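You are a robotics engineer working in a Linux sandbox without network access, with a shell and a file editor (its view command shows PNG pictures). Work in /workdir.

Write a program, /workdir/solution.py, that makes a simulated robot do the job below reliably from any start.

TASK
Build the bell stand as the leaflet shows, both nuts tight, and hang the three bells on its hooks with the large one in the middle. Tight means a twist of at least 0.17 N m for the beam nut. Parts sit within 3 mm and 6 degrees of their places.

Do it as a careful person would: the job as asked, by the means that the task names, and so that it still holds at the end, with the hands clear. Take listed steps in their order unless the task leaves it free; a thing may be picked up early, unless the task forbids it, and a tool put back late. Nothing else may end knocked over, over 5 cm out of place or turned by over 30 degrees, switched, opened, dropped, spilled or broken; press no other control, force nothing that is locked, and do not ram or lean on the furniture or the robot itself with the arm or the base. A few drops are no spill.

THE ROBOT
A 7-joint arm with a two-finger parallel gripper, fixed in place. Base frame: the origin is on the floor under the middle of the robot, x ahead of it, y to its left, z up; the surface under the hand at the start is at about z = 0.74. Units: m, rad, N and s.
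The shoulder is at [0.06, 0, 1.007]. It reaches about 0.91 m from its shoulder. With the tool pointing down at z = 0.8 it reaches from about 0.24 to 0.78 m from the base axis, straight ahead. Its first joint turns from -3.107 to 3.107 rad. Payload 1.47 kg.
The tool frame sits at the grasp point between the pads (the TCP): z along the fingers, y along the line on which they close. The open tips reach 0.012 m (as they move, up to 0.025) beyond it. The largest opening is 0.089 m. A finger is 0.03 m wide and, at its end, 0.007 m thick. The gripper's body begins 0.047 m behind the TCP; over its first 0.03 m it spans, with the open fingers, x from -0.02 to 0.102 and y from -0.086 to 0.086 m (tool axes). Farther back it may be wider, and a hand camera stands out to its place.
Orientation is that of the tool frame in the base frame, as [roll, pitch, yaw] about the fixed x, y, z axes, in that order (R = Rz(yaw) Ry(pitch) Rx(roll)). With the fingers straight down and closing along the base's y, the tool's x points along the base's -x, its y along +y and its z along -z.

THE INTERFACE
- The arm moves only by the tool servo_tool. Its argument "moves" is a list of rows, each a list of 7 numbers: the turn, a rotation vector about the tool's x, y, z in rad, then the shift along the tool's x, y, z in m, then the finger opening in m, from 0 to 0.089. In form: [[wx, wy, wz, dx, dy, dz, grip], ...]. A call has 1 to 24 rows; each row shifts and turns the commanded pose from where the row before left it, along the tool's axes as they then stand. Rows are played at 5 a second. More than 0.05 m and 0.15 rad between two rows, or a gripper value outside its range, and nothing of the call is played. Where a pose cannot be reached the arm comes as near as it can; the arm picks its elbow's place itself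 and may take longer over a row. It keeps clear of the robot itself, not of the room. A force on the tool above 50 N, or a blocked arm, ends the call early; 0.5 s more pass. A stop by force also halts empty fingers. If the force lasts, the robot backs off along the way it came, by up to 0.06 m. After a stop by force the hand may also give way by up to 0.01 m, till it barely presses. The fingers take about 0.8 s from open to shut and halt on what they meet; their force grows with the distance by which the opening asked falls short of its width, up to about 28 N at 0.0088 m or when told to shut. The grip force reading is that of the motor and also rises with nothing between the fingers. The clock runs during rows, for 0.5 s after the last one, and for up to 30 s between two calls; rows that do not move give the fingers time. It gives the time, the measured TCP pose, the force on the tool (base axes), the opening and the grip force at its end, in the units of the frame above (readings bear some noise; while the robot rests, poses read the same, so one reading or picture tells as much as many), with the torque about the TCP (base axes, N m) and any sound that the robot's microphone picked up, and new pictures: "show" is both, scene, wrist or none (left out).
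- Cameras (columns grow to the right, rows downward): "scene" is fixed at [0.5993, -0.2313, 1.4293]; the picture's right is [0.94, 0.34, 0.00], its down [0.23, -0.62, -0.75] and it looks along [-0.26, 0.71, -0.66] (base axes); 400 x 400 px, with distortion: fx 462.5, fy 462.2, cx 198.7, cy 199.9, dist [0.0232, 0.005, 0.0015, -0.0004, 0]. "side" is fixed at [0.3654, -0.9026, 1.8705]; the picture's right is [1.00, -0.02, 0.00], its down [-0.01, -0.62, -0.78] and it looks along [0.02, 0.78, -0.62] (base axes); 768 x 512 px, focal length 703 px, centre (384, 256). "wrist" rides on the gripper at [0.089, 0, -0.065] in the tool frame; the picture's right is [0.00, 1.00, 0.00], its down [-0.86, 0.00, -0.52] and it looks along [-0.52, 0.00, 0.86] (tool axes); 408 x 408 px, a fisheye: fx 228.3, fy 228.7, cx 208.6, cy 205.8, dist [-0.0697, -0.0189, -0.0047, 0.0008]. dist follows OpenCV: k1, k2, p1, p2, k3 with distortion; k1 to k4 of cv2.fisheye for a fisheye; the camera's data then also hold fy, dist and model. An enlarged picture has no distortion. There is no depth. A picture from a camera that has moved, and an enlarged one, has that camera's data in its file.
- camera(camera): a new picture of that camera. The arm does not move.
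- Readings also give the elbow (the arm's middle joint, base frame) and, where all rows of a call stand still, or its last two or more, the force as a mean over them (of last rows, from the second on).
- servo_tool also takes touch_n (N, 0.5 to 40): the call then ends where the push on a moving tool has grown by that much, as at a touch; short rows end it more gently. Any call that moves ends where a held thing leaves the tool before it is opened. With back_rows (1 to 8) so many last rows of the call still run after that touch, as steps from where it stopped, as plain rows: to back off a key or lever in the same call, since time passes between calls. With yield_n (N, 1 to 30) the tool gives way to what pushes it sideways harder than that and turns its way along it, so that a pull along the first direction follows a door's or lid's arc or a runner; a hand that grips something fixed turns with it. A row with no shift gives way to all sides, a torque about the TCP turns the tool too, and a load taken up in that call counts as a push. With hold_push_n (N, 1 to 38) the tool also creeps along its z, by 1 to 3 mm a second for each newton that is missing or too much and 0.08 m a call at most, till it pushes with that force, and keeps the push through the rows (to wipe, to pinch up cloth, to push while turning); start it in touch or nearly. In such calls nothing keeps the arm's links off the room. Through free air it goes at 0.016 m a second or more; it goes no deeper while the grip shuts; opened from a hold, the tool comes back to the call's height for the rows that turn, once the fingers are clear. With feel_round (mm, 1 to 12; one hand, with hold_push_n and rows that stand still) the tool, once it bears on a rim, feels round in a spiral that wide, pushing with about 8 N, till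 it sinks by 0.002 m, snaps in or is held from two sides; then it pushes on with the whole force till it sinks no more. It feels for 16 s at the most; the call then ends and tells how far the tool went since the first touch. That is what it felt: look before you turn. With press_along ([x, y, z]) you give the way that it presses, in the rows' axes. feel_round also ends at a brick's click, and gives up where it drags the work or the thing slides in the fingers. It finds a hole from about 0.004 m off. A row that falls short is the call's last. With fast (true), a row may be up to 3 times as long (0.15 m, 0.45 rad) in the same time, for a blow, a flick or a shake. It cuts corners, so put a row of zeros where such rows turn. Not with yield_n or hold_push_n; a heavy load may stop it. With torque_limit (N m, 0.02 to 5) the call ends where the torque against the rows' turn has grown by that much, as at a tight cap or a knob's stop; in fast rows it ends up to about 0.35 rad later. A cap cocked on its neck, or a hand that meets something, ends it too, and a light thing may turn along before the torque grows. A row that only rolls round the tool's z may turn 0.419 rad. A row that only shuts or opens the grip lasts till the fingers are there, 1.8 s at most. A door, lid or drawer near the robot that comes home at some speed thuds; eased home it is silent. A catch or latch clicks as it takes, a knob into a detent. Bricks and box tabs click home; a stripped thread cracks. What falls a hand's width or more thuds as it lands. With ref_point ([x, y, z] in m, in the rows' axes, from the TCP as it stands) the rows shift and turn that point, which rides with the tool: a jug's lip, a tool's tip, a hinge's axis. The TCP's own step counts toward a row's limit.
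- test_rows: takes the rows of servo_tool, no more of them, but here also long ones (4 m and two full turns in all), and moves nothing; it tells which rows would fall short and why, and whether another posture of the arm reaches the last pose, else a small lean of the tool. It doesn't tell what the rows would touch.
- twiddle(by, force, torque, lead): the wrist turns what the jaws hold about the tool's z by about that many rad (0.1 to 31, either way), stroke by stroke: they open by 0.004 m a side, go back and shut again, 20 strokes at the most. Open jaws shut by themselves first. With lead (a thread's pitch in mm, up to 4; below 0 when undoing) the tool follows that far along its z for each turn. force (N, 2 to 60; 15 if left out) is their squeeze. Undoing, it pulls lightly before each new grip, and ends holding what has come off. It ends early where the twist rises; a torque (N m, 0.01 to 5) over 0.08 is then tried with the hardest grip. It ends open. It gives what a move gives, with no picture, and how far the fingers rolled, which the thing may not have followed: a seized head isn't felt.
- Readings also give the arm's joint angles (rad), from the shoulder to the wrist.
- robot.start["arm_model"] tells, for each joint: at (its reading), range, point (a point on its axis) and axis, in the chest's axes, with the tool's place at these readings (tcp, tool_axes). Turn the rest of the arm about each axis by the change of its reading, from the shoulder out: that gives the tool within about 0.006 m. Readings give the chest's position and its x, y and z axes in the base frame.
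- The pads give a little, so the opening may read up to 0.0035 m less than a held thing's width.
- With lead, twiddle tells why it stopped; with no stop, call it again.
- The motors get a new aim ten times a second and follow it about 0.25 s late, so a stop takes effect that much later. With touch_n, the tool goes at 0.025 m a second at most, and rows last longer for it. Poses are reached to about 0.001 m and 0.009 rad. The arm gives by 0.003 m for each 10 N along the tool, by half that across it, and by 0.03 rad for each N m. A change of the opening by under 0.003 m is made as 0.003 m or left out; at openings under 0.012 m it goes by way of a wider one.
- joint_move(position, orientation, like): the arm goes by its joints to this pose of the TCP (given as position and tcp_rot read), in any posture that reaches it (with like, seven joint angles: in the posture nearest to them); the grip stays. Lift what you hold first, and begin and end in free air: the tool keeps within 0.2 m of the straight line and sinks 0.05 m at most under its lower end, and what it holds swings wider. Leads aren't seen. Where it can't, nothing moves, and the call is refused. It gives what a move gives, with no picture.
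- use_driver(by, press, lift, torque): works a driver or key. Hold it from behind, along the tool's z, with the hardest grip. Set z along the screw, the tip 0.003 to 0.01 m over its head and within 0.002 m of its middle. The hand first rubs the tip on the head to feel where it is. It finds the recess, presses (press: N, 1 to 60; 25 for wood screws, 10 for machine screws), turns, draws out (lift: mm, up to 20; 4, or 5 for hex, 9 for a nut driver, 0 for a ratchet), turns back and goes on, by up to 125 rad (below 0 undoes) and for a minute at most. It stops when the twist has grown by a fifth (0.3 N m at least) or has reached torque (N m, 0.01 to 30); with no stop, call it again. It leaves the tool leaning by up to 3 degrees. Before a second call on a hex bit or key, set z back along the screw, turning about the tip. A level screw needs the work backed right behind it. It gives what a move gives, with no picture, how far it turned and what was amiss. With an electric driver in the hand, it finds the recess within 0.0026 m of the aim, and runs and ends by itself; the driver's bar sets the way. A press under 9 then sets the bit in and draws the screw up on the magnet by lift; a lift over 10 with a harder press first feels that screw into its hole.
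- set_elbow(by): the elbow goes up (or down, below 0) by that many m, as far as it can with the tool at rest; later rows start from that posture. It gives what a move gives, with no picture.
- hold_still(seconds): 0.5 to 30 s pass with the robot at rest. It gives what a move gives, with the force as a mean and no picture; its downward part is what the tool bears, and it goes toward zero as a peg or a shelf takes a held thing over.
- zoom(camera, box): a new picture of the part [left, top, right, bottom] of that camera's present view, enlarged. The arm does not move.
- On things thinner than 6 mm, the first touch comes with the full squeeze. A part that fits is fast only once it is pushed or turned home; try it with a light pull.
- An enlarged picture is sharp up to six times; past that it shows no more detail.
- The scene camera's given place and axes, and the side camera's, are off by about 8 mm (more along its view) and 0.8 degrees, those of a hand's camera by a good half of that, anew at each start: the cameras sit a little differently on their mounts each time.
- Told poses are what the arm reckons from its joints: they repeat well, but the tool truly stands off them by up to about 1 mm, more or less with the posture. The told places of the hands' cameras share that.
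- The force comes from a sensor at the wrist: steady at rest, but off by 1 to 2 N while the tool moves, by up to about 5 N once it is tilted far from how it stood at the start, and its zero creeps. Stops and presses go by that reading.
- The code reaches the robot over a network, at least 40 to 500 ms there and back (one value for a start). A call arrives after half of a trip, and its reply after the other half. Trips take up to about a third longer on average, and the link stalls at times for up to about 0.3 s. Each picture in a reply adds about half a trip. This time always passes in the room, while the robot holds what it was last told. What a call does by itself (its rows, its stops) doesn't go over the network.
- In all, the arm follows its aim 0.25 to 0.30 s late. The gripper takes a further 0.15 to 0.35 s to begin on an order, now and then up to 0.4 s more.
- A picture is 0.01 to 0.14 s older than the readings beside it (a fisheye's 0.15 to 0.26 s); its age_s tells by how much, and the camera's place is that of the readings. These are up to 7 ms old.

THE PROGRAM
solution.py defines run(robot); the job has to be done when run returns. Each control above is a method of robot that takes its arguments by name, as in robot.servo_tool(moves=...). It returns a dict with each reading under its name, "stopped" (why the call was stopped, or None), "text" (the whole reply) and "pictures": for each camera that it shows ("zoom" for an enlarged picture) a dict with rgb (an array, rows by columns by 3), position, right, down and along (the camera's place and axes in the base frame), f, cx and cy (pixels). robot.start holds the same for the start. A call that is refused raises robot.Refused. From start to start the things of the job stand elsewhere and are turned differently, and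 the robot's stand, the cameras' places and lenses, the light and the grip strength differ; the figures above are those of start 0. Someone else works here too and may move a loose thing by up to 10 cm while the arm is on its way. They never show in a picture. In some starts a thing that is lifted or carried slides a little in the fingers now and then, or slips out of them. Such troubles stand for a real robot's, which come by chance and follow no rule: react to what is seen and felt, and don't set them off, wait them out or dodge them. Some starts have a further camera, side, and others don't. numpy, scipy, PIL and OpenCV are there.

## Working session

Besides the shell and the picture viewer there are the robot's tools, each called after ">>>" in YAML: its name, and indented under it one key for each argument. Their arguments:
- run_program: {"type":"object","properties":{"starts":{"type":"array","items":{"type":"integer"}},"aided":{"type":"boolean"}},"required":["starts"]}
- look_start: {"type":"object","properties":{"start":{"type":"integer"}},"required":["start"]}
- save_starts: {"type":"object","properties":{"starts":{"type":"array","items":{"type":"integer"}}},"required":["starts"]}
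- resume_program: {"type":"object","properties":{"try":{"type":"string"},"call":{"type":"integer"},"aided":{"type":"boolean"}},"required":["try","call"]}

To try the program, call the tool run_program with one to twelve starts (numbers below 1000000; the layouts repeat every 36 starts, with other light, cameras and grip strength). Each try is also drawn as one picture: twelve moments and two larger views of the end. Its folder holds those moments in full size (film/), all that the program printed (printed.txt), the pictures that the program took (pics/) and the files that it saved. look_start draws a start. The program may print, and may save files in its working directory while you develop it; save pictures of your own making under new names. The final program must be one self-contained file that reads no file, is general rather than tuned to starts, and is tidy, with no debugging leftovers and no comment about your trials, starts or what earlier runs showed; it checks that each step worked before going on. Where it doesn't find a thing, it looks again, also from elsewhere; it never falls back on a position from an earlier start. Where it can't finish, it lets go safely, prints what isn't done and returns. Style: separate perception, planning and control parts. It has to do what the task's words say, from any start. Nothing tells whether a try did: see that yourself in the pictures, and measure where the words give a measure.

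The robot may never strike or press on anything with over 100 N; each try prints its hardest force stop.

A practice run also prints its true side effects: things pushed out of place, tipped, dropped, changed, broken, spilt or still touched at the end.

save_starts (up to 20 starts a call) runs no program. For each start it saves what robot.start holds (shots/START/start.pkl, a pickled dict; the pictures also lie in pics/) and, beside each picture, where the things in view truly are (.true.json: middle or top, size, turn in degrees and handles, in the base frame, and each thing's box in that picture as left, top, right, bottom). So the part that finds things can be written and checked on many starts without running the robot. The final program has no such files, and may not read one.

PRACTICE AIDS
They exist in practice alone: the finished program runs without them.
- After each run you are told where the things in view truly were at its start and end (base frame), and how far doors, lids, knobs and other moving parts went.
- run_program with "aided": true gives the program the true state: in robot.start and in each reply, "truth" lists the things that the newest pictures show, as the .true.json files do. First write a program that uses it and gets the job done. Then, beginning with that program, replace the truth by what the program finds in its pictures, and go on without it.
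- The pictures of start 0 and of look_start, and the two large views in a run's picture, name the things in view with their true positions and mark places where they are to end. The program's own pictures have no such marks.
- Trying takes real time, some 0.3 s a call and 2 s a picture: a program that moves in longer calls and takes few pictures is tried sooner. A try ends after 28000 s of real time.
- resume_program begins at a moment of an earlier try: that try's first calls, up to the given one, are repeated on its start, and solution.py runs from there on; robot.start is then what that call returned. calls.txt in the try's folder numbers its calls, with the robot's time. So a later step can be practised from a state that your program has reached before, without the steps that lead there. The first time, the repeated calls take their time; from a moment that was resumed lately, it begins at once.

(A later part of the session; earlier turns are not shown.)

```bash
cd /workdir && cat src/60_job.py
```

```text
# ======================================================================================
# The job
# ======================================================================================

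MOST_STEPS, MOST_SETBACKS = 200, 15  # in all, and since a part last went into its seat
SNUG, TIGHT, FULL_TWIST = 0.08, 0.18, 0.35  # N m


class Job:
    """Goes through the leaflet's steps, and checks each before it begins the next."""

    def __init__(self, robot):
        self.scene, self.hand, self.arm = Scene(), Hand(robot), Arm(robot.start)
        self.eyes, self.planner = Eyes(robot, self.hand, self.scene), Planner(self.scene, self.arm)
        self.move = None  # what is being done with the part in the hand
        self.tries = 0  # how often it has been offered to its seat
        self.way_out = []  # poses that lead from a tight place back to free air

    # ---- getting about

    def travel(self, tool, opening=OPEN):
        """Go to a pose in free air on a clear path; an empty hand arrives so far open."""
        hand, planner = self.hand, self.planner
        if not self.scene.held:
            hand.fingers(min(opening, hand.opening))
            self.follow(planner.path(hand.joints, tool, round(max(hand.width, opening), 3)), tool)
            hand.fingers(opening)
        elif stops := planner.low_way(hand.aim, tool, round(hand.width, 3)):
            hand.go(stops)
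        else:
            self.follow(planner.path(hand.joints, tool, round(hand.width, 3)), tool)

    def follow(self, postures, tool):
        for pose, joints in zip([*self.arm.forward(np.array(postures))[0][:-1], tool], postures):
            self.hand.swing(pose, joints)

    def lookouts(self, bearings):
        """Go from pose to pose high over the table, for a wide view on each bearing."""
        for bearing in np.array(bearings) * DEG:
            tool = hand_pose(self.arm.shoulder + 0.47 * heading(bearing) + 0.075 * Z, bearing, 28 * DEG)
            with contextlib.suppress(NoWay):
                if self.scene.leaflet is None:
                    self.follow(in_steps([self.hand.joints, self.arm.solve([tool])[0][0]]), tool)
                else:
                    self.travel(tool)
                yield

    def looks_at(self, point, count, distance=0.3):
        """Go to poses from which the camera sees a point, each from another side."""
        options, chosen = self.planner.viewpoints(point, distance, self.hand.joints), []
        while options and len(chosen) < count:
            novelty = [min((np.linalg.norm(turn_between(tool, other) * (2, 2, 1)) for other in chosen),
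                           default=0) for tool in options]
            tool = options.pop(np.argmax(novelty))
            with contextlib.suppress(NoWay):
                self.travel(tool)
                chosen.append(tool)
                yield

    # ---- finding the things

    def survey(self):
        """Find the leaflet and the base, calibrate the camera on the base, and find the parts."""
        hand, eyes, scene = self.hand, self.eyes, self.scene
        if scene.leaflet is None:
            hand.go([shift(max(scene.table + 0.35 - hand.pose[2, 3], 0) * Z) @ hand.pose], 0.04)
        views = []
        for bearings in ([85, 55, 25, -5], [-30, 10, 40, 70, 100]):
            views += [eyes.view() for _ in self.lookouts(bearings)]
            if eyes.size_up(views):
                break
        else:
            raise NotFound("the leaflet or the base was not found")
        base = scene.first("base")
        closer = [eyes.view(base.points[::10], 0.02) for _ in self.looks_at(base.centre - 0.03 * Z, 6, 0.33)]
        if not eyes.calibrate(closer):
            raise Trouble("the camera could not be calibrated")
        scene.leaflet = find_leaflet(views, scene.table)
        scene.wall = find_wall(views, scene.leaflet)
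        self.search()
        scene.mark_ground()

    def search(self):
        """Look for missing parts: where they were last seen, over the whole table, at odd places."""
        scene, odd_places = self.scene, []
        while scene.last_seen:
            self.hunt(*scene.last_seen.popitem())
        for _ in self.lookouts([-5, 25, 55, 85, 100, 70, 40, 10, -30] if scene.missing() else []):
            odd_places += self.eyes.scan()
            if not scene.missing():
                return
        places = [apply(scene.first("base").pose, [x, 0, 0.05]) for x in (-0.08, 0.08)]
        for place in odd_places:
            if all(np.linalg.norm((place - other)[:2]) > 0.1 for other in places):
                places.insert(-2, place)
        for place, kind in itertools.product(places[-6:], scene.missing()):
            self.hunt(kind, place)

    def hunt(self, kind, place):
        """Look round a place for a missing part, which may lean on another or be in a seat."""
        scene, part = self.scene, Part(kind, shift(place))
        if kind in scene.missing() and self.examine(part, place):
            part.seat = next((seat for seat in scene.open_seats()
                              if seat.kind == kind and scene.is_seated(part.pose, seat)), None)
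            scene.parts.append(part)

    def examine(self, part, place):
        """Measure a part from several sides, first widely round a place. Returns whether it is there."""
        below = np.array([*place[:2], self.scene.table])
        region = [place] + [below + 0.11 * heading(bearing * DEG) for bearing in range(0, 360, 45)]
        views = [self.eyes.view(np.array(region), part.shape.radius / 2)
                 for _ in self.looks_at((place + 3 * below) / 4, 4, 0.28 + part.shape.radius / 2)]
        if self.eyes.examine(views, part, place, 0.13) < 0.55:
            return False
        views = [self.eyes.view(part.centre[None], part.shape.radius + 0.015)
                 for _ in self.looks_at(part.centre, 4, 0.2 + part.shape.radius)]
        return self.eyes.examine(views, part, part.centre, 0.02) > 0.66

    def find_stand(self):
        """Look for the stand round where it was."""
        stand = self.scene.whole_stand()
        if not self.examine(stand, stand.centre):
            raise NotFound("the stand was not found")
        self.scene.move_base(stand.pose)

    def find_again(self, part, search):
        """Measure where a part rests that the hand has just left, or look round for it."""
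        if not self.eyes.locate(part, search):
            self.scene.lose(part)
            self.eyes.scan()

    # ---- taking a part

    def fetch(self):
        """Take up the next part, or move it to where it can be taken."""
        scene, planner = self.scene, self.planner
        seats = scene.open_seats()
        parts = [part for part in scene.loose() if part.kind in {seat.kind for seat in seats}]
        if not parts:
            missing = scene.missing()
            self.search()
            if scene.missing() == missing and seats[0].kind not in {part.kind for part in scene.loose()}:
                raise NotFound(f"no {seats[0].kind} was found")
            return
        plan = planner.next_move(parts, seats, self.hand.joints)
        if plan is None:
            return self.nudge(parts)
        part, self.move = plan
        grasp = self.move.grasp
        if (self.come_to(part, part.pose @ inverse(grasp.grip), grasp.opening)
                and planner.pick_room(part, grasp, Room(scene, self.arm, part)) > -1 * MM):
            self.pick(part, grasp)
            if grasp.drag:
                self.slide(part)

    def come_to(self, part, tool, opening):
        """Bring the hand before a pose at a part. Returns whether the part is still as it was."""
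        scene, before, known = self.scene, part.pose, len(self.scene.parts)
        self.planner.attempt = tool
        self.travel(tool @ BACK_OFF, opening)
        self.eyes.scan()
        if part in scene.parts:
            plain = self.eyes.locate(part, needed=0.83) and part.lies_plainly
            if not plain and not part.examined:
                scene.lose(part)
        return (part in scene.parts and len(scene.parts) >= known
                and near(before, part.pose, 12 * MM, 15 * DEG))

    def nudge(self, parts):
        """Push or roll a part out that lies too close to something for the fingers to get round it."""
        hand, scene = self.hand, self.scene
        part, nudge = next(((part, nudge) for part in parts if (nudge := self.planner.nudge(part))),
                           (parts[0], None))
        if nudge is None:
            scene.lose(part)
            raise NotFound(f"no way was found to move the {part.kind}")
        before = part.centre
        if not self.come_to(part, nudge.tool, 0.0):
            return
        start = shift(part.centre - before) @ nudge.tool
        part.pose = shift(nudge.way / 2) @ part.pose
        scene.lose(part)
        if nudge.pressing:
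            self.reach_in(shift(3 * MM * Z) @ start)
            hand.feel([shift(-3 * MM * Z) @ start], 2.0)
            hand.line([shift(nudge.way) @ hand.aim], 3 * MM, hold_push_n=4.0)
            hand.aim, self.way_out = hand.pose, [hand.pose @ BACK_OFF]
        else:
            self.reach_in(start)
            hand.line([shift(nudge.way) @ start], 3 * MM, touch_n=6.0)
            self.way_out = [start, start @ BACK_OFF]
        self.back_out()

    def reach_in(self, tool):
        """Bring the open fingers gently round something."""
        self.way_out = [tool @ BACK_OFF]
        self.hand.go([tool @ blend(np.eye(4), BACK_OFF, 0.65)])
        if not self.hand.feel([tool]):
            raise Trouble("the fingers met something on their way in")

    def pick(self, part, grasp):
        hand, scene = self.hand, self.scene
        part.examined = False
        self.reach_in(part.pose @ inverse(grasp.grip))
        hand.fingers(0.0)
        if hand.empty or not (grasp.drag or -6 * MM < hand.width - grasp.width < 3 * MM):
            raise Trouble(f"the fingers missed the {part.kind}")
        self.move = self.move._replace(grasp=grasp._replace(width=hand.width))
        scene.held, scene.grip, self.tries = part, grasp.grip, 0
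        self.way_out = [LIFT @ hand.aim]

    def let_go(self, opening):
        """Open the fingers and back the hand off."""
        hand, scene = self.hand, self.scene
        if scene.held:
            scene.held.pose, scene.held = hand.pose @ scene.grip, None
        hand.fingers(opening)
        self.way_out = [hand.aim @ BACK_OFF]
        self.back_out()

    def back_out(self):
        """Leave a tight place, unless something has a firm hold on the hand."""
        stops, self.way_out = self.way_out, []
        if stops and not self.hand.feel(stops, 12.0) and "force" in self.hand.reading["stopped"]:
            self.way_out = stops[-1:]
            raise Trouble("the hand was held back")

    def slide(self, part):
        *level, down = self.planner.way_to_goal(part, self.move)
        if self.hand.feel(level, 10.0):
            self.hand.feel([down], 3.0)
        self.let_go(self.move.grasp.opening)
        self.find_again(part, 15 * MM)

    # ---- placing a part

    def deliver(self, seats):
        """Bring the part in the hand to its seat, or to the table for a better grasp."""
        part = self.scene.held
        self.back_out()
        self.carry(part, [seat for seat in seats if seat.kind == part.kind])
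        if self.move.seat is None:
            return self.put_down(part)
        self.tries += 1
        (self.hang if part.kind in BELLS else self.lower_on_rods)(part)
        self.let_go(self.move.grasp.opening)
        part.seat = self.move.seat
        part.pose = shift(THREAD * (part.kind == "nut") * Z) @ self.move.goal
        self.confirm(part)

    def check_grip(self):
        """Measure how the part lies in the hand. If it has slid, its goal has to be chosen anew."""
        hand, scene, grasp = self.hand, self.scene, self.move.grasp
        self.eyes.check_grip()
        if hand.empty:
            raise Trouble(f"the {scene.held.kind} has left the hand")
        steady = near(grasp.grip, scene.grip, 6 * MM, 4 * DEG) and abs(hand.width - grasp.width) < 1.5 * MM
        self.move = self.move._replace(grasp=grasp._replace(grip=scene.grip, width=hand.width),
                                       goal=self.move.goal if steady else None)

    def goal_holds(self, part):
        return (self.move.goal is not None
                and self.planner.place_room(part, self.move, Room(self.scene, self.arm)) > -1 * MM)

    def carry(self, part, seats):
        """Bring the part before its goal, and measure both from there."""
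        eyes, planner, base = self.eyes, self.planner, self.scene.first("base")
        self.check_grip()
        for _ in range(5):
            if not self.goal_holds(part):
                self.move = planner.onward(self.move.grasp, seats, self.tries < 3)
            before, stops = base.pose, planner.way_to_goal(part, self.move)
            planner.attempt = stops[-1]
            self.travel(stops[0])
            eyes.scan()
            if self.move.seat and eyes.check_stand():
                self.move = self.move._replace(goal=base.pose @ inverse(before) @ self.move.goal)
            elif self.move.seat:
                self.move = self.move._replace(goal=None)
                self.find_stand()
            self.check_grip()
            if self.goal_holds(part) and near(stops[0], planner.way_to_goal(part, self.move)[0], 0.01, 0.14):
                return
        raise Trouble(f"the {part.kind} did not get to its place")

    def put_down(self, part):
        tool = self.move.goal @ inverse(self.scene.grip)
        self.way_out = [LIFT @ tool]
        self.hand.go([shift(0.015 * Z) @ tool])
        self.hand.feel([shift(-0.7 * MM * Z) @ tool], 3.0)
        self.let_go(self.move.grasp.opening)
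        part.pose = self.planner.at_rest(part.pose)
        self.find_again(part, 10 * MM)

    def short_of_goal(self):
        """How far the held part is above its goal."""
        self.hand.settle()
        if self.hand.empty:
            raise Trouble(f"the {self.scene.held.kind} has left the hand")
        return (self.hand.pose @ self.scene.grip)[2, 3] - self.move.goal[2, 3]

    def lower_on_rods(self, part):
        """Lower a pillar or the beam over the rods till it bears, or start a nut on its thread."""
        hand, hover = self.hand, self.planner.way_to_goal(part, self.move)[0]
        holes = [(x, 0, 0) for x in (-ROD_OFFSET, ROD_OFFSET)] if part.kind == "beam" else [(0, 0, 0)]
        entry = shift(-18 * MM * Z) @ hover
        hand.go([hover, entry], 5 * MM)
        hand.trim(entry, apply(self.scene.grip, holes))
        self.way_out = [hover]
        at_tip = ROD_TOP - SEAT_HEIGHT[part.kind] - 4 * MM
        for attempt in range(5):
            if attempt:
                hand.feel_round((5 if self.short_of_goal() > at_tip else 2.5) * MM)
            hand.feel([shift(-(self.short_of_goal() + 4 * MM) * Z) @ hand.aim], 5.0)
            if self.start_thread() if part.kind == "nut" else self.short_of_goal() < 2.5 * MM:
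                return
        raise Trouble(f"the {part.kind} did not go onto its rod")

    def start_thread(self):
        """Turn the nut onto the rod's tip. Returns whether it then stands a light pull."""
        hand = self.hand
        if self.short_of_goal() > THREAD + 1.4 * MM:
            return False
        turn = np.clip(2.6 - hand.joints[6], 0, 1.5)
        start = hand.aim
        hand.go([start @ spin(turn * Z) @ shift(turn / (2 * np.pi) * PITCH * Z)])
        caught = not hand.line([shift(3 * MM * Z) @ hand.aim], 0.5 * MM, touch_n=3.0)
        if not caught:
            hand.go([shift(3 * MM * Z) @ start])
            hand.feel([shift(-2 * MM * Z) @ start])
        return caught

    def hang(self, part):
        """Pass a bell's ring over its hook and lower it into the hook's dip."""
        hand, stops = self.hand, self.planner.way_to_goal(part, self.move)
        hand.go([stops[0], blend(stops[0], stops[1], 0.5)])
        for k in range(1, len(stops)):
            self.way_out = stops[:k][::-1]
            if not hand.feel([stops[k]], 3.0) and not near(hand.pose, stops[-1], 3.5 * MM, 5 * DEG):
                raise Trouble(f"the {part.kind} met something on its way to the hook")
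        self.short_of_goal()

    def tighten(self, nut):
        """Run a started nut down to the beam and twist it as hard as the fingers can."""
        hand, scene = self.hand, self.scene
        tool = self.planner.nut_grasp(nut, hand.joints)
        self.travel(tool @ BACK_OFF, NUT_OPENING)
        self.confirm(nut)
        tool = shift(nut.pose[:3, 3] - (tool @ NUT_GRIP)[:3, 3]) @ tool
        self.travel(tool @ BACK_OFF, NUT_OPENING)
        self.reach_in(tool)
        gap = nut.pose[2, 3] - scene.seat_pose(nut.seat)[2, 3]
        firm = False
        if hand.screw(2 * np.pi * (gap + 1.2 * MM) / PITCH, SNUG, PITCH):
            for _ in range(3):
                hand.screw(7.0, FULL_TWIST)
                if firm := hand.screw(0.8, TIGHT):
                    break
        nut.pose = shift((hand.pose[2, 3] - tool[2, 3]) * Z) @ nut.pose
        self.let_go(NUT_OPENING)
        self.confirm(nut)
        nut.tight = firm and nut.pose[2, 3] - scene.seat_pose(nut.seat)[2, 3] < 1.5 * MM
        if not nut.tight:
            raise Trouble(f"the {nut.seat.name} is not tight yet")

    # ---- checking

    def confirm(self, part):
        """Make sure that a part is in its seat, by looks from other sides if need be."""
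        for _ in itertools.chain([None], self.looks_at(part.centre, 4, 0.22)):
            if self.eyes.check_seat(part):
                return
        self.find_stand()
        if not self.eyes.check_seat(part):
            self.scene.lose(part)
            raise Trouble(f"the {part.seat.name} is not in its place")

    def inspect(self):
        """Look the finished stand over."""
        beam = self.scene.first("beam")
        for _ in self.looks_at(apply(beam.pose, [0, -0.03, -0.03]), 1):
            self.eyes.check_stand()
        for seat in itertools.chain(*STEPS[2:]):
            self.confirm(self.scene.in_seat(seat))

    # ---- the whole

    def step(self):
        """Do the next thing that is due. Returns whether the job is done."""
        scene = self.scene
        seats = scene.open_seats()
        if scene.ground is None:
            self.survey()
        elif scene.held:
            self.deliver(seats)
        elif scene.last_seen:
            self.search()
        elif scene.slack_nuts():
            self.tighten(scene.slack_nuts()[0])
        elif seats:
            self.fetch()
        else:
            self.inspect()
            return True
        return False

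    def recover(self):
        """After a setback, get the hand back to free air, with its part if that comes along."""
        hand, scene = self.hand, self.scene
        self.planner.shun_attempt()
        hand.settle()
        if scene.held:
            self.move = self.move._replace(goal=None)
            with contextlib.suppress(Trouble):
                if not hand.empty:
                    return self.back_out()
            hand.settle()
            scene.held.pose = hand.pose @ scene.grip
            scene.lose(scene.held)
            scene.held, self.way_out = None, [hand.pose @ BACK_OFF]
        if not hand.empty:
            hand.fingers(min(hand.width + 14 * MM, OPEN))
        with contextlib.suppress(Trouble):
            self.back_out()
        self.way_out = []

    def withdraw(self):
        """Put down what is still held, and leave the table with the hand open and high."""
        self.recover()
        if self.scene.held:
            self.deliver([])
        next(self.lookouts([np.clip(self.hand.joints[0] / DEG, -30, 90), 30]), None)
        return True

    def persist(self, action, patience):
        """Repeat an action till it tells that it is done, or till setbacks wear the patience out."""
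        left, shaken, least_undone = patience, False, len(self.scene.undone())
        for _ in range(MOST_STEPS):
            try:
                if shaken:
                    self.recover()
                shaken = False
                if action():
                    return
            except Exception as trouble:
                print(f"Setback: {trouble}.")
                left, shaken = left - (5 if isinstance(trouble, NotFound) else 1), True
                if left <= 0:
                    return
            if len(self.scene.undone()) < least_undone:
                left, least_undone = patience, len(self.scene.undone())

    def run(self):
        self.persist(self.step, MOST_SETBACKS)
        self.persist(self.withdraw, 3)
        left = self.scene.undone()
        print("Not done: " + ", ".join(left) + "." if left else "The stand is built and the bells hang.")


def run(robot):
    Job(robot).run()
```

```bash
cd /workdir && cat src/10_head.py src/20_models.py
```

```text
"""Build the brass bell stand and hang its three bells.

The program has five parts:
  models      the shapes of the parts, the leaflet and the hand
  perception  finds the parts in the hand camera's pictures and calibrates that camera
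  planning    chooses grasps, places and paths that are in reach and clear
  control     moves the arm and the fingers
  job         the leaflet's steps, each checked before the next one begins

Poses are 4 x 4 matrices in the base frame. Units are m, rad and N unless marked as mm.
"""
import contextlib
import functools
import itertools
from collections import namedtuple

import cv2
import numpy as np
from scipy.ndimage import maximum_filter1d
from scipy.optimize import least_squares
from scipy.spatial import ConvexHull, cKDTree
from scipy.spatial.transform import Rotation

MM = 1e-3
DEG = np.pi / 180
X, Y, Z = np.eye(3)


class Trouble(Exception):
    """A step did not work out; it may be tried again."""


class NoWay(Trouble):
    """The arm cannot get to a pose; nothing has moved."""


class NotFound(Trouble):
    """A whole search was in vain."""


def frame(rotation=None, origin=(0, 0, 0)):
    pose = np.eye(4)
    if rotation is not None:
        pose[:3, :3] = rotation
    pose[:3, 3] = origin
    return pose


def shift(offset):
    return frame(None, offset)


def spin(rotvec, about=(0, 0, 0)):
    """The turn by a rotation vector about a point."""
    rotation = Rotation.from_rotvec(rotvec).as_matrix()
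    return frame(rotation, about - rotation @ about)


def inverse(pose):
    return frame(pose[:3, :3].T, -pose[:3, :3].T @ pose[:3, 3])


def apply(pose, points):
    return np.asarray(points) @ pose[:3, :3].T + pose[:3, 3]


def unit(vector):
    return vector / np.linalg.norm(vector)


def heading(angle):
    return np.array([np.cos(angle), np.sin(angle), 0.0])


def azimuth(vector):
    return np.arctan2(vector[1], vector[0])


def wrap(angle):
    return (angle + np.pi) % (2 * np.pi) - np.pi


def angle_between(a, b):
    return np.arctan2(np.linalg.norm(np.cross(a, b)), a @ b)


def turn_between(a, b):
    """The rotation vector, in base axes, that turns pose a's axes into pose b's."""
    return Rotation.from_matrix(b[:3, :3] @ a[:3, :3].T).as_rotvec()


def tipped(pose, tip):
    """A pose turned about its origin till its z is so far from the vertical."""
    hinge = unit(np.cross(Z, pose[:3, 2]) + 1e-9 * X)
    return spin((tip - angle_between(Z, pose[:3, 2])) * hinge, pose[:3, 3]) @ pose


def near(a, b, distance, angle):
    return (np.linalg.norm(b[:3, 3] - a[:3, 3]) < distance
            and np.linalg.norm(turn_between(a, b)) < angle)


def blend(a, b, share):
    """The pose so far along the straight way from a to b."""
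    origin = a[:3, 3]
    return shift(share * (b[:3, 3] - origin)) @ spin(share * turn_between(a, b), origin) @ a


def straight_way(stops, pace, turn):
    """Poses on straight ways from stop to stop, no more than pace and turn apart."""
    yield stops[0]
    for a, b in zip(stops, stops[1:]):
        count = int(max(np.linalg.norm(b[:3, 3] - a[:3, 3]) / pace,
                        np.linalg.norm(turn_between(a, b)) / turn)) + 1
        for k in range(1, count + 1):
            yield blend(a, b, k / count)


def hand_pose(point, bearing, lean=0.0):
    """The tool at a point, fingers down, its x on a bearing, the fingers then leant toward that."""
    ahead = heading(bearing)
    return frame(np.column_stack([ahead, np.cross(-Z, ahead), -Z]), point) @ spin(lean * Y)
# ======================================================================================
# Models
# ======================================================================================

ROD_OFFSET, ROD_TOP, PLATE_TOP, BLOCK_TOP = 95 * MM, 146 * MM, 12 * MM, 24 * MM
PLATE_HALVES = np.array([118, 39]) * MM
PILLAR_HEIGHT, BEAM_HEIGHT = 104 * MM, 10 * MM
HOOK_SPACING = 55 * MM
THREAD, PITCH = 6.3 * MM, 1 * MM  # how far a nut runs down its rod, and how far in a turn
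RING_RADIUS, WIRE_RADIUS = 10.9 * MM, 2 * MM
RING_HEIGHT = {"small bell": 47.3 * MM, "large bell": 57.9 * MM}
BELLS = tuple(RING_HEIGHT)
KIT = {"base": 1, "pillar": 2, "beam": 1, "nut": 2, "small bell": 2, "large bell": 1}


def lathe(profile, x=0.0, sides=32):
    """Convex slices of a turned part with a (radius, height) profile."""
    a = np.linspace(0, 2 * np.pi, sides, endpoint=False)
    rings = [np.column_stack([x + r * np.cos(a), r * np.sin(a), np.full(sides, z)])
             for r, z in profile]
    return [np.vstack(pair) for pair in zip(rings, rings[1:])]


def slab(half_x, half_y, corner, bottom, top, x=0.0):
    """A flat bar with rounded corners."""
    a = np.linspace(0, np.pi / 2, 6)
    arc = np.column_stack([half_x - corner * (1 - np.cos(a)), half_y - corner * (1 - np.sin(a))])
    rim = np.vstack([arc * signs for signs in itertools.product((1, -1), repeat=2)]) + (x, 0)
    return [np.vstack([np.column_stack([rim, np.full(len(rim), z)]) for z in (bottom, top)])]


def wire(path, side, closed=False):
    """Round wire along a path that lies square to the direction side."""
    path = np.array(path, float)
    along = np.roll(path, -1, 0) - np.roll(path, 1, 0) if closed else np.gradient(path, axis=0)
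    a = np.linspace(0, 2 * np.pi, 14, endpoint=False)[:, None]
    rings = [p + WIRE_RADIUS / MM * (np.cos(a) * side + np.sin(a) * np.cross(unit(d), side))
             for p, d in zip(path, along)]
    return [np.vstack(pair) for pair in zip(rings, rings[1:] + (rings[:1] if closed else []))]


def ball(centre, radius, count=60):
    k = np.arange(count) + 0.5
    z, a = 1 - 2 * k / count, k * np.pi * (3 - 5 ** 0.5)
    r = np.sqrt(1 - z * z)
    return [centre + radius * np.column_stack([r * np.cos(a), r * np.sin(a), z])]


def crest(outline):
    """A piece of the beam's crest with an (x, z) outline."""
    return [np.array([(x, y, z) for x, z in outline for y in (-2.1, 2.1)])]


def base_pieces():
    """Of the plate only the top is modelled: its dark sides do not show against the table."""
    pieces = slab(*PLATE_HALVES / MM, 10, PLATE_TOP / MM - 0.2, PLATE_TOP / MM)
    pieces += lathe([(28, 12), (28, 13.5), (4, 20)])
    for x in (-ROD_OFFSET / MM, ROD_OFFSET / MM):
        pieces += slab(14, 14, 0.5, PLATE_TOP / MM, BLOCK_TOP / MM, x)
        pieces += lathe([(2.9, z) for z in np.linspace(24, 144.5, 5)] + [(1.8, 146)], x, 16)
    return pieces


def beam_pieces():
    pieces = [piece for x in (-73, 0, 73) for piece in slab(37, 8.9, 6.2, 0, 9.7, x)]
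    pieces += slab(80, 8.9, 0.1, 0, 9.7) + crest([(-7.2, 34.3), (7.2, 34.3), (0, 43.9)])
    a = np.linspace(0, np.pi, 13)
    for x, z, r in [(0, 21, 15), (22, 12.9, 11), (38, 12.5, 8.3), (49.7, 11.5, 6.7)]:
        for centre in {x, -x}:
            arc = list(zip(centre + r * np.cos(a), z + r * np.sin(a)))
            pieces += crest(arc + [(centre - r, 9.7), (centre + r, 9.7)])
    hook = [(-9, 6.5), (-23.2, 2.9), (-31, 2.8), (-35.7, 5.7), (-38.5, 7.9)]
    for x in (-HOOK_SPACING / MM, 0, HOOK_SPACING / MM):
        pieces += wire([(x, y, z) for y, z in hook], X) + ball(np.array([x, *hook[-1]]), 2.7)
    return pieces


def bell(profile, kind):
    a = np.linspace(0, 2 * np.pi, 24, endpoint=False)
    ring = RING_RADIUS * np.column_stack([np.cos(a), 0 * a, np.sin(a)]) + RING_HEIGHT[kind] * Z
    rests = [(0, 0, 180, 15), (106, 90, 360, 15), (105, 45, 360, 15), (105, -45, 360, 15),
             (100, 0, 360, 15)]
    leans = [(tip, 45, 360, 20) for tip in (20, 45, 80, 125)]
    return Shape(lathe(profile), rests, leans, wire(ring / MM, Y, closed=True))


def surface_points(pieces, spacing=3.5 * MM):
    """Evenly spread points on a set of convex pieces."""
    points = []
    for piece in pieces:
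        triangles = piece[ConvexHull(piece).simplices]
        steps = np.ceil(np.linalg.norm(np.ptp(triangles, axis=1), axis=1) / spacing).astype(int)
        for n in np.unique(steps):
            mix = np.array([(i, j, n - i - j) for i in range(n + 1) for j in range(n + 1 - i)]) / n
            points.append((mix @ triangles[steps == n]).reshape(-1, 3))
    points = np.vstack(points)
    outermost_first = points[np.argsort(-np.linalg.norm(points - points.mean(0), axis=1))]
    cells = np.round(outermost_first / spacing).astype(int)
    return outermost_first[np.unique(cells, axis=0, return_index=True)[1]]


class Shape:
    """A part as a union of convex pieces (in mm), with z up when it stands.

    rests lists the ways it can lie on a table: (tip angle about y, roll about its own z
    before that, the turn about the vertical after which it looks the same, search step);
    leans are those in which it needs a prop. The pieces of its head also show in front of its
    body. Below the height skirt it has sides that are left out of the pieces.
    """

    def __init__(self, body, rests, leans=(), head=(), skirt=-1.0, points=None):
        pieces = self.pieces = [*body, *head]
        self.vertices, self.skirt = np.vstack(pieces) * MM, skirt
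        ends = np.cumsum([0] + [len(piece) for piece in pieces])
        self.spans, self.head_start = list(zip(ends, ends[1:])), ends[len(body)]
        self.points = surface_points([piece * MM for piece in pieces]) if points is None else points
        self.centre = (self.vertices.min(0) + self.vertices.max(0)) / 2
        self.radius = np.linalg.norm(self.vertices - self.centre, axis=1).max()
        self.turned, self.tips = rests[0][2] == 1, [rest[0] * DEG for rest in rests]
        self.rests, self.leans = (list(self.poses(ways)) for ways in (rests, leans))

    def poses(self, ways):
        for tip, roll, period, step in ways:
            pose = spin(tip * DEG * Y) @ spin(roll * DEG * Z)
            drop = apply(pose, self.vertices)[:, 2].min() if tip else 0.0
            pose = shift(-apply(pose, self.centre) * (1, 1, 0) - drop * Z) @ pose
            yield from (spin(a * DEG * Z) @ pose for a in range(0, period, step))


SHAPES = {
    "base": Shape(base_pieces(), [(0, 0, 180, 4)], skirt=PLATE_TOP + 0.1 * MM),
    "beam": Shape(beam_pieces(), [(0, 0, 360, 4), (90, -90, 360, 5), (138, 90, 360, 5)]),
    "pillar": Shape(lathe([(13.5, 0), (13.5, 5), (9, 9), (9.5, 11), (6.8, 15), (10.4, 24),
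                           (10.4, 54), (6.7, 84.5), (8.9, 90), (6.4, 93.3), (9.5, 99.6), (9.5, 104)]),
                    [(0, 0, 1, 1), (92.3, 0, 360, 8)],
                    [(14, 0, 360, 45), (28, 0, 360, 20), (50, 0, 360, 12), (72, 0, 360, 10)]),
    "nut": Shape(lathe([(9, 0), (9, 3), (12.5, 5.3), (12.3, 17), (8.9, 20.4), (4.3, 23.9)]),
                 [(0, 0, 1, 1), (92, 0, 360, 12), (123, 0, 360, 12), (57, 0, 360, 15)],
                 [(28, 0, 360, 30), (150, 0, 360, 30)],
                 lathe([(4.3, 23.9), (4.8, 28.3), (0.5, 34)])),
    "small bell": bell([(20, 0), (20, 3), (16, 6.5), (13.2, 26.3), (11.6, 31), (10.3, 32.8),
                        (5, 35.5)], "small bell"),
    "large bell": bell([(26, 0), (26, 3), (21.3, 8.5), (17.2, 34.1), (14.9, 41), (13, 43.2),
                        (6, 46.1)], "large bell"),
}


class Part:
    """One thing of the kit: loose, held, or in its seat on the stand."""

    def __init__(self, kind, pose, shape=None, members=None):
        self.kind, self.pose, self.shape = kind, pose, shape or SHAPES[kind]
        self.members = members or [self]
        self.seat, self.tight = None, False
        self.examined = False  # whether its pose comes from several sides at once

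    @property
    def centre(self):
        return apply(self.pose, self.shape.centre)

    @property
    def points(self):
        return apply(self.pose, self.shape.points)

    @property
    def tip(self):
        return angle_between(Z, self.pose[:3, 2])

    @property
    def upright(self):
        return self.tip < 20 * DEG

    @property
    def lies_plainly(self):
        """Whether it stands, or lies on its side in the usual way."""
        return min(abs(self.tip - tip) for tip in self.shape.tips[:2]) < 5 * DEG

    @property
    def bottom(self):
        """The height at which it rests."""
        return self.pose[2, 3] if self.tip < 2 * DEG else apply(self.pose, self.shape.vertices)[:, 2].min()


class Solid:
    """A convex body, as the planes of its faces."""

    def __init__(self, corners):
        planes = np.unique(ConvexHull(corners).equations.round(6), axis=0)
        self.normals, self.offsets = planes[:, :3], planes[:, 3]

    def distance(self, points):
        """A lower bound of each point's distance from the body."""
        return (points @ self.normals.T + self.offsets).max(-1)

    def hides(self, eye, points):
        """Whether the body is in the line of sight from the eye to each point."""
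        start, rate = self.normals @ eye + self.offsets, (points - eye) @ self.normals.T
        with np.errstate(divide="ignore", invalid="ignore"):
            crossing = -start / rate
        enter = np.where(rate < 0, crossing, 0).max(1).clip(0)
        leave = np.where(rate >= 0, crossing, 1).min(1).clip(None, 1)
        return enter < leave


LEAFLET_WIDTH, LEAFLET_DEPTH, LEAFLET_HEIGHT, LEAFLET_LEAN = 0.42, 0.193, 0.265, 0.14


def leaflet_solid(pose, margin=0.0):
    """The propped-up leaflet. Its frame is at the middle of its front edge, x toward the back."""
    side = [(-margin, 0), (LEAFLET_LEAN - margin, LEAFLET_HEIGHT + margin),
            (LEAFLET_DEPTH + margin, LEAFLET_HEIGHT + margin), (LEAFLET_DEPTH + margin, 0)]
    half = LEAFLET_WIDTH / 2 + margin
    return Solid(apply(pose, [(x, y, z) for x, z in side for y in (-half, half)]))


OPEN = 0.089


def fingertip(opening):
    """How far the fingers reach beyond the TCP; their links swing as they close."""
    return np.sqrt(0.055 ** 2 - (0.0355 - (OPEN - opening) / 2) ** 2) - 0.030


def hand_boxes(opening):
    """Boxes round the hand in the tool frame, as (box, low or high corner, axis)."""
    tip, y = fingertip(opening) / MM, opening / 2 / MM
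    finger = [[(-15, y, tip - 37), (15, y + 7, tip)],
              [(-15, y + 2, tip - 37), (15, y + 12.5, tip - 10)],
              [(-16, y + 3, tip - 50), (16, y + 22, tip - 32)],
              [(-16, y + 3, tip - 68), (16, y + 36, tip - 46)],
              [(-8, 30, -88), (8, min(y + 50, 87), tip - 55)]]
    other = [[(x0, -y1, z0), (x1, -y0, z1)] for (x0, y0, z0), (x1, y1, z1) in finger]
    body = [[(-25, -52, -85), (25, 52, -47)], [(-38, -52, -155), (38, 52, -85)],
            [(-56, -18, -120), (-30, 18, -68)]]
    camera = [[(30, -7, -125), (75, 7, -80)], [(64, -18, -98), (112, 18, -50)]]
    return np.array(finger + other + body + camera) * MM


def box_corners(boxes):
    return np.stack([boxes[:, pick, (0, 1, 2)] for pick in itertools.product((0, 1), repeat=3)], 1)


@functools.lru_cache(None)
def hand_points(opening):
    """Points over the hand, with the corners of the fingertips first."""
    corners = box_corners(hand_boxes(opening))
    return np.vstack([corners[0], corners[5], *corners, surface_points(corners, 15 * MM)])


Seat = namedtuple("Seat", "name kind x")
STEPS = [[Seat("first pillar", "pillar", -ROD_OFFSET), Seat("second pillar", "pillar", ROD_OFFSET)],
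         [Seat("beam", "beam", 0.0)],
         [Seat("first nut", "nut", -ROD_OFFSET), Seat("second nut", "nut", ROD_OFFSET)],
         [Seat("large bell", "large bell", 0.0), Seat("first small bell", "small bell", -HOOK_SPACING),
          Seat("second small bell", "small bell", HOOK_SPACING)]]
SEAT_HEIGHT = {"pillar": BLOCK_TOP, "beam": BLOCK_TOP + PILLAR_HEIGHT,
               "nut": BLOCK_TOP + PILLAR_HEIGHT + BEAM_HEIGHT}
RING_PATH = np.array([(0, -88, 8), (0, -37, 8), (0, -27, 3), (0, -27, -3.5)]) * MM  # beam's frame


class Scene:
    """What is known of the table and of the things on it and in the hand."""

    def __init__(self):
        self.table = 0.74
        self.leaflet = self.wall = None  # their poses
        self.ground = None  # a Solid over that part of the table where things have stood
        self.parts = []
        self.held = self.grip = None  # the part in the hand, and its pose in the tool frame
        self.last_seen = {}  # for a kind, where one of it was when it went missing

    def first(self, kind):
        return next((part for part in self.parts if part.kind == kind), None)

    def in_seat(self, seat):
        return next((part for part in self.parts if part.seat == seat), None)

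    def stand(self):
        return [part for part in self.parts if part.seat or part.kind == "base"]

    def loose(self):
        return [part for part in self.parts if part not in self.stand() and part is not self.held]

    def besides(self, part):
        return [other for other in self.parts if other not in part.members]

    def missing(self):
        return [kind for kind in KIT if sum(part.kind == kind for part in self.parts) < KIT[kind]]

    def lose(self, part):
        """Strike a part off the list of those whose places are known."""
        self.parts.remove(part)
        self.last_seen[part.kind] = part.centre

    def open_seats(self):
        """The empty seats of the first step that is not done."""
        steps = ([seat for seat in step if not self.in_seat(seat)] for step in STEPS)
        return next((seats for seats in steps if seats), [])

    def slack_nuts(self):
        return [part for part in self.stand() if part.kind == "nut" and not part.tight]

    def undone(self):
        return ([f"tightening the {nut.seat.name}" for nut in self.slack_nuts()]
                + [f"the {seat.name}" for seat in itertools.chain(*STEPS) if not self.in_seat(seat)])

    def whole_stand(self):
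        """The base and all that is built on it, as one part."""
        base, members = self.first("base"), self.stand()
        placed = [(inverse(base.pose) @ part.pose, part.shape) for part in members]
        pieces = [apply(pose, piece * MM) / MM for pose, shape in placed for piece in shape.pieces]
        points = np.vstack([apply(pose, shape.points) for pose, shape in placed])
        shape = Shape(pieces, [(0, 0, 360, 3)], skirt=base.shape.skirt, points=points)
        return Part("base", base.pose, shape, members)

    def move_base(self, pose):
        """Set the base's pose; what is built on it goes along."""
        change = pose @ inverse(self.first("base").pose)
        for part in self.stand():
            part.pose = change @ part.pose

    def mark_ground(self):
        corners = [(x, y * LEAFLET_WIDTH / 2, 0) for x in (0, LEAFLET_DEPTH) for y in (-1, 1)]
        points = np.vstack([apply(self.leaflet, corners)] + [part.points for part in self.parts])
        self.ground = Solid(np.vstack([points * (1, 1, 0), points * (1, 1, 0) + 2 * Z]))

    def landing_spots(self, kind, middle, radius):
        """The points round a place on which a thing may have come to rest."""
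        steps = np.arange(-radius, radius, 4 * MM)
        spots = np.array([(x, y, self.table) for x in steps for y in steps if np.hypot(x, y) < radius])
        spots += middle * (1, 1, 0)
        if kind != "base":
            local = apply(inverse(self.first("base").pose), spots)
            outside = (np.abs(local[:, :2]) - PLATE_HALVES).max(1)
            spots[:, 2] += PLATE_TOP * np.clip(0.5 - outside / 0.02, 0, 1)
        if kind == "nut" and self.first("beam") in self.stand():
            ledge = [(x, 0, BEAM_HEIGHT) for x in np.arange(-110, 110, 3) * MM if abs(x) > 0.06]
            spots = np.vstack([spots, apply(self.first("beam").pose, ledge)])
        return spots

    def settled(self, part):
        """A part's pose, set level and onto the table or the plate where it is nearly so."""
        level = Part(part.kind, tipped(part.pose, 0) if part.tip < 2.5 * DEG else part.pose, part.shape)
        gap = min((floor - level.bottom for floor in (self.table, self.table + PLATE_TOP)), key=abs)
        return shift(gap * Z) @ level.pose if abs(gap) < 3 * MM else level.pose

    def is_seated(self, pose, seat):
        """Whether a part at a pose is in a seat; a nut may still be high on its thread."""
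        misses = apply(pose - self.seat_pose(seat), np.outer([0.5, 1.5], SHAPES[seat.kind].centre * Z))
        if seat.kind == "nut":
            misses[:, 2] -= np.clip(misses[:, 2], 0, THREAD)
        return np.linalg.norm(misses, axis=1).max() < (6 if seat.kind in BELLS else 3.5) * MM

    def seat_pose(self, seat):
        """A part's pose in a seat, but for any turn about its own z."""
        if seat.kind in BELLS:
            ring = RING_PATH[-1] + seat.x * X
            return self.first("beam").pose @ shift(ring - RING_HEIGHT[seat.kind] * Z)
        return self.first("base").pose @ shift([seat.x, 0, SEAT_HEIGHT[seat.kind]])

    def way_in(self, seat):
        """The offsets from a seat through which its part comes in, from free air on."""
        if seat.kind in BELLS:
            return (RING_PATH - RING_PATH[-1]) @ self.first("beam").pose[:3, :3].T
        return np.outer([ROD_TOP - SEAT_HEIGHT[seat.kind] + 22 * MM, 0], Z)
```

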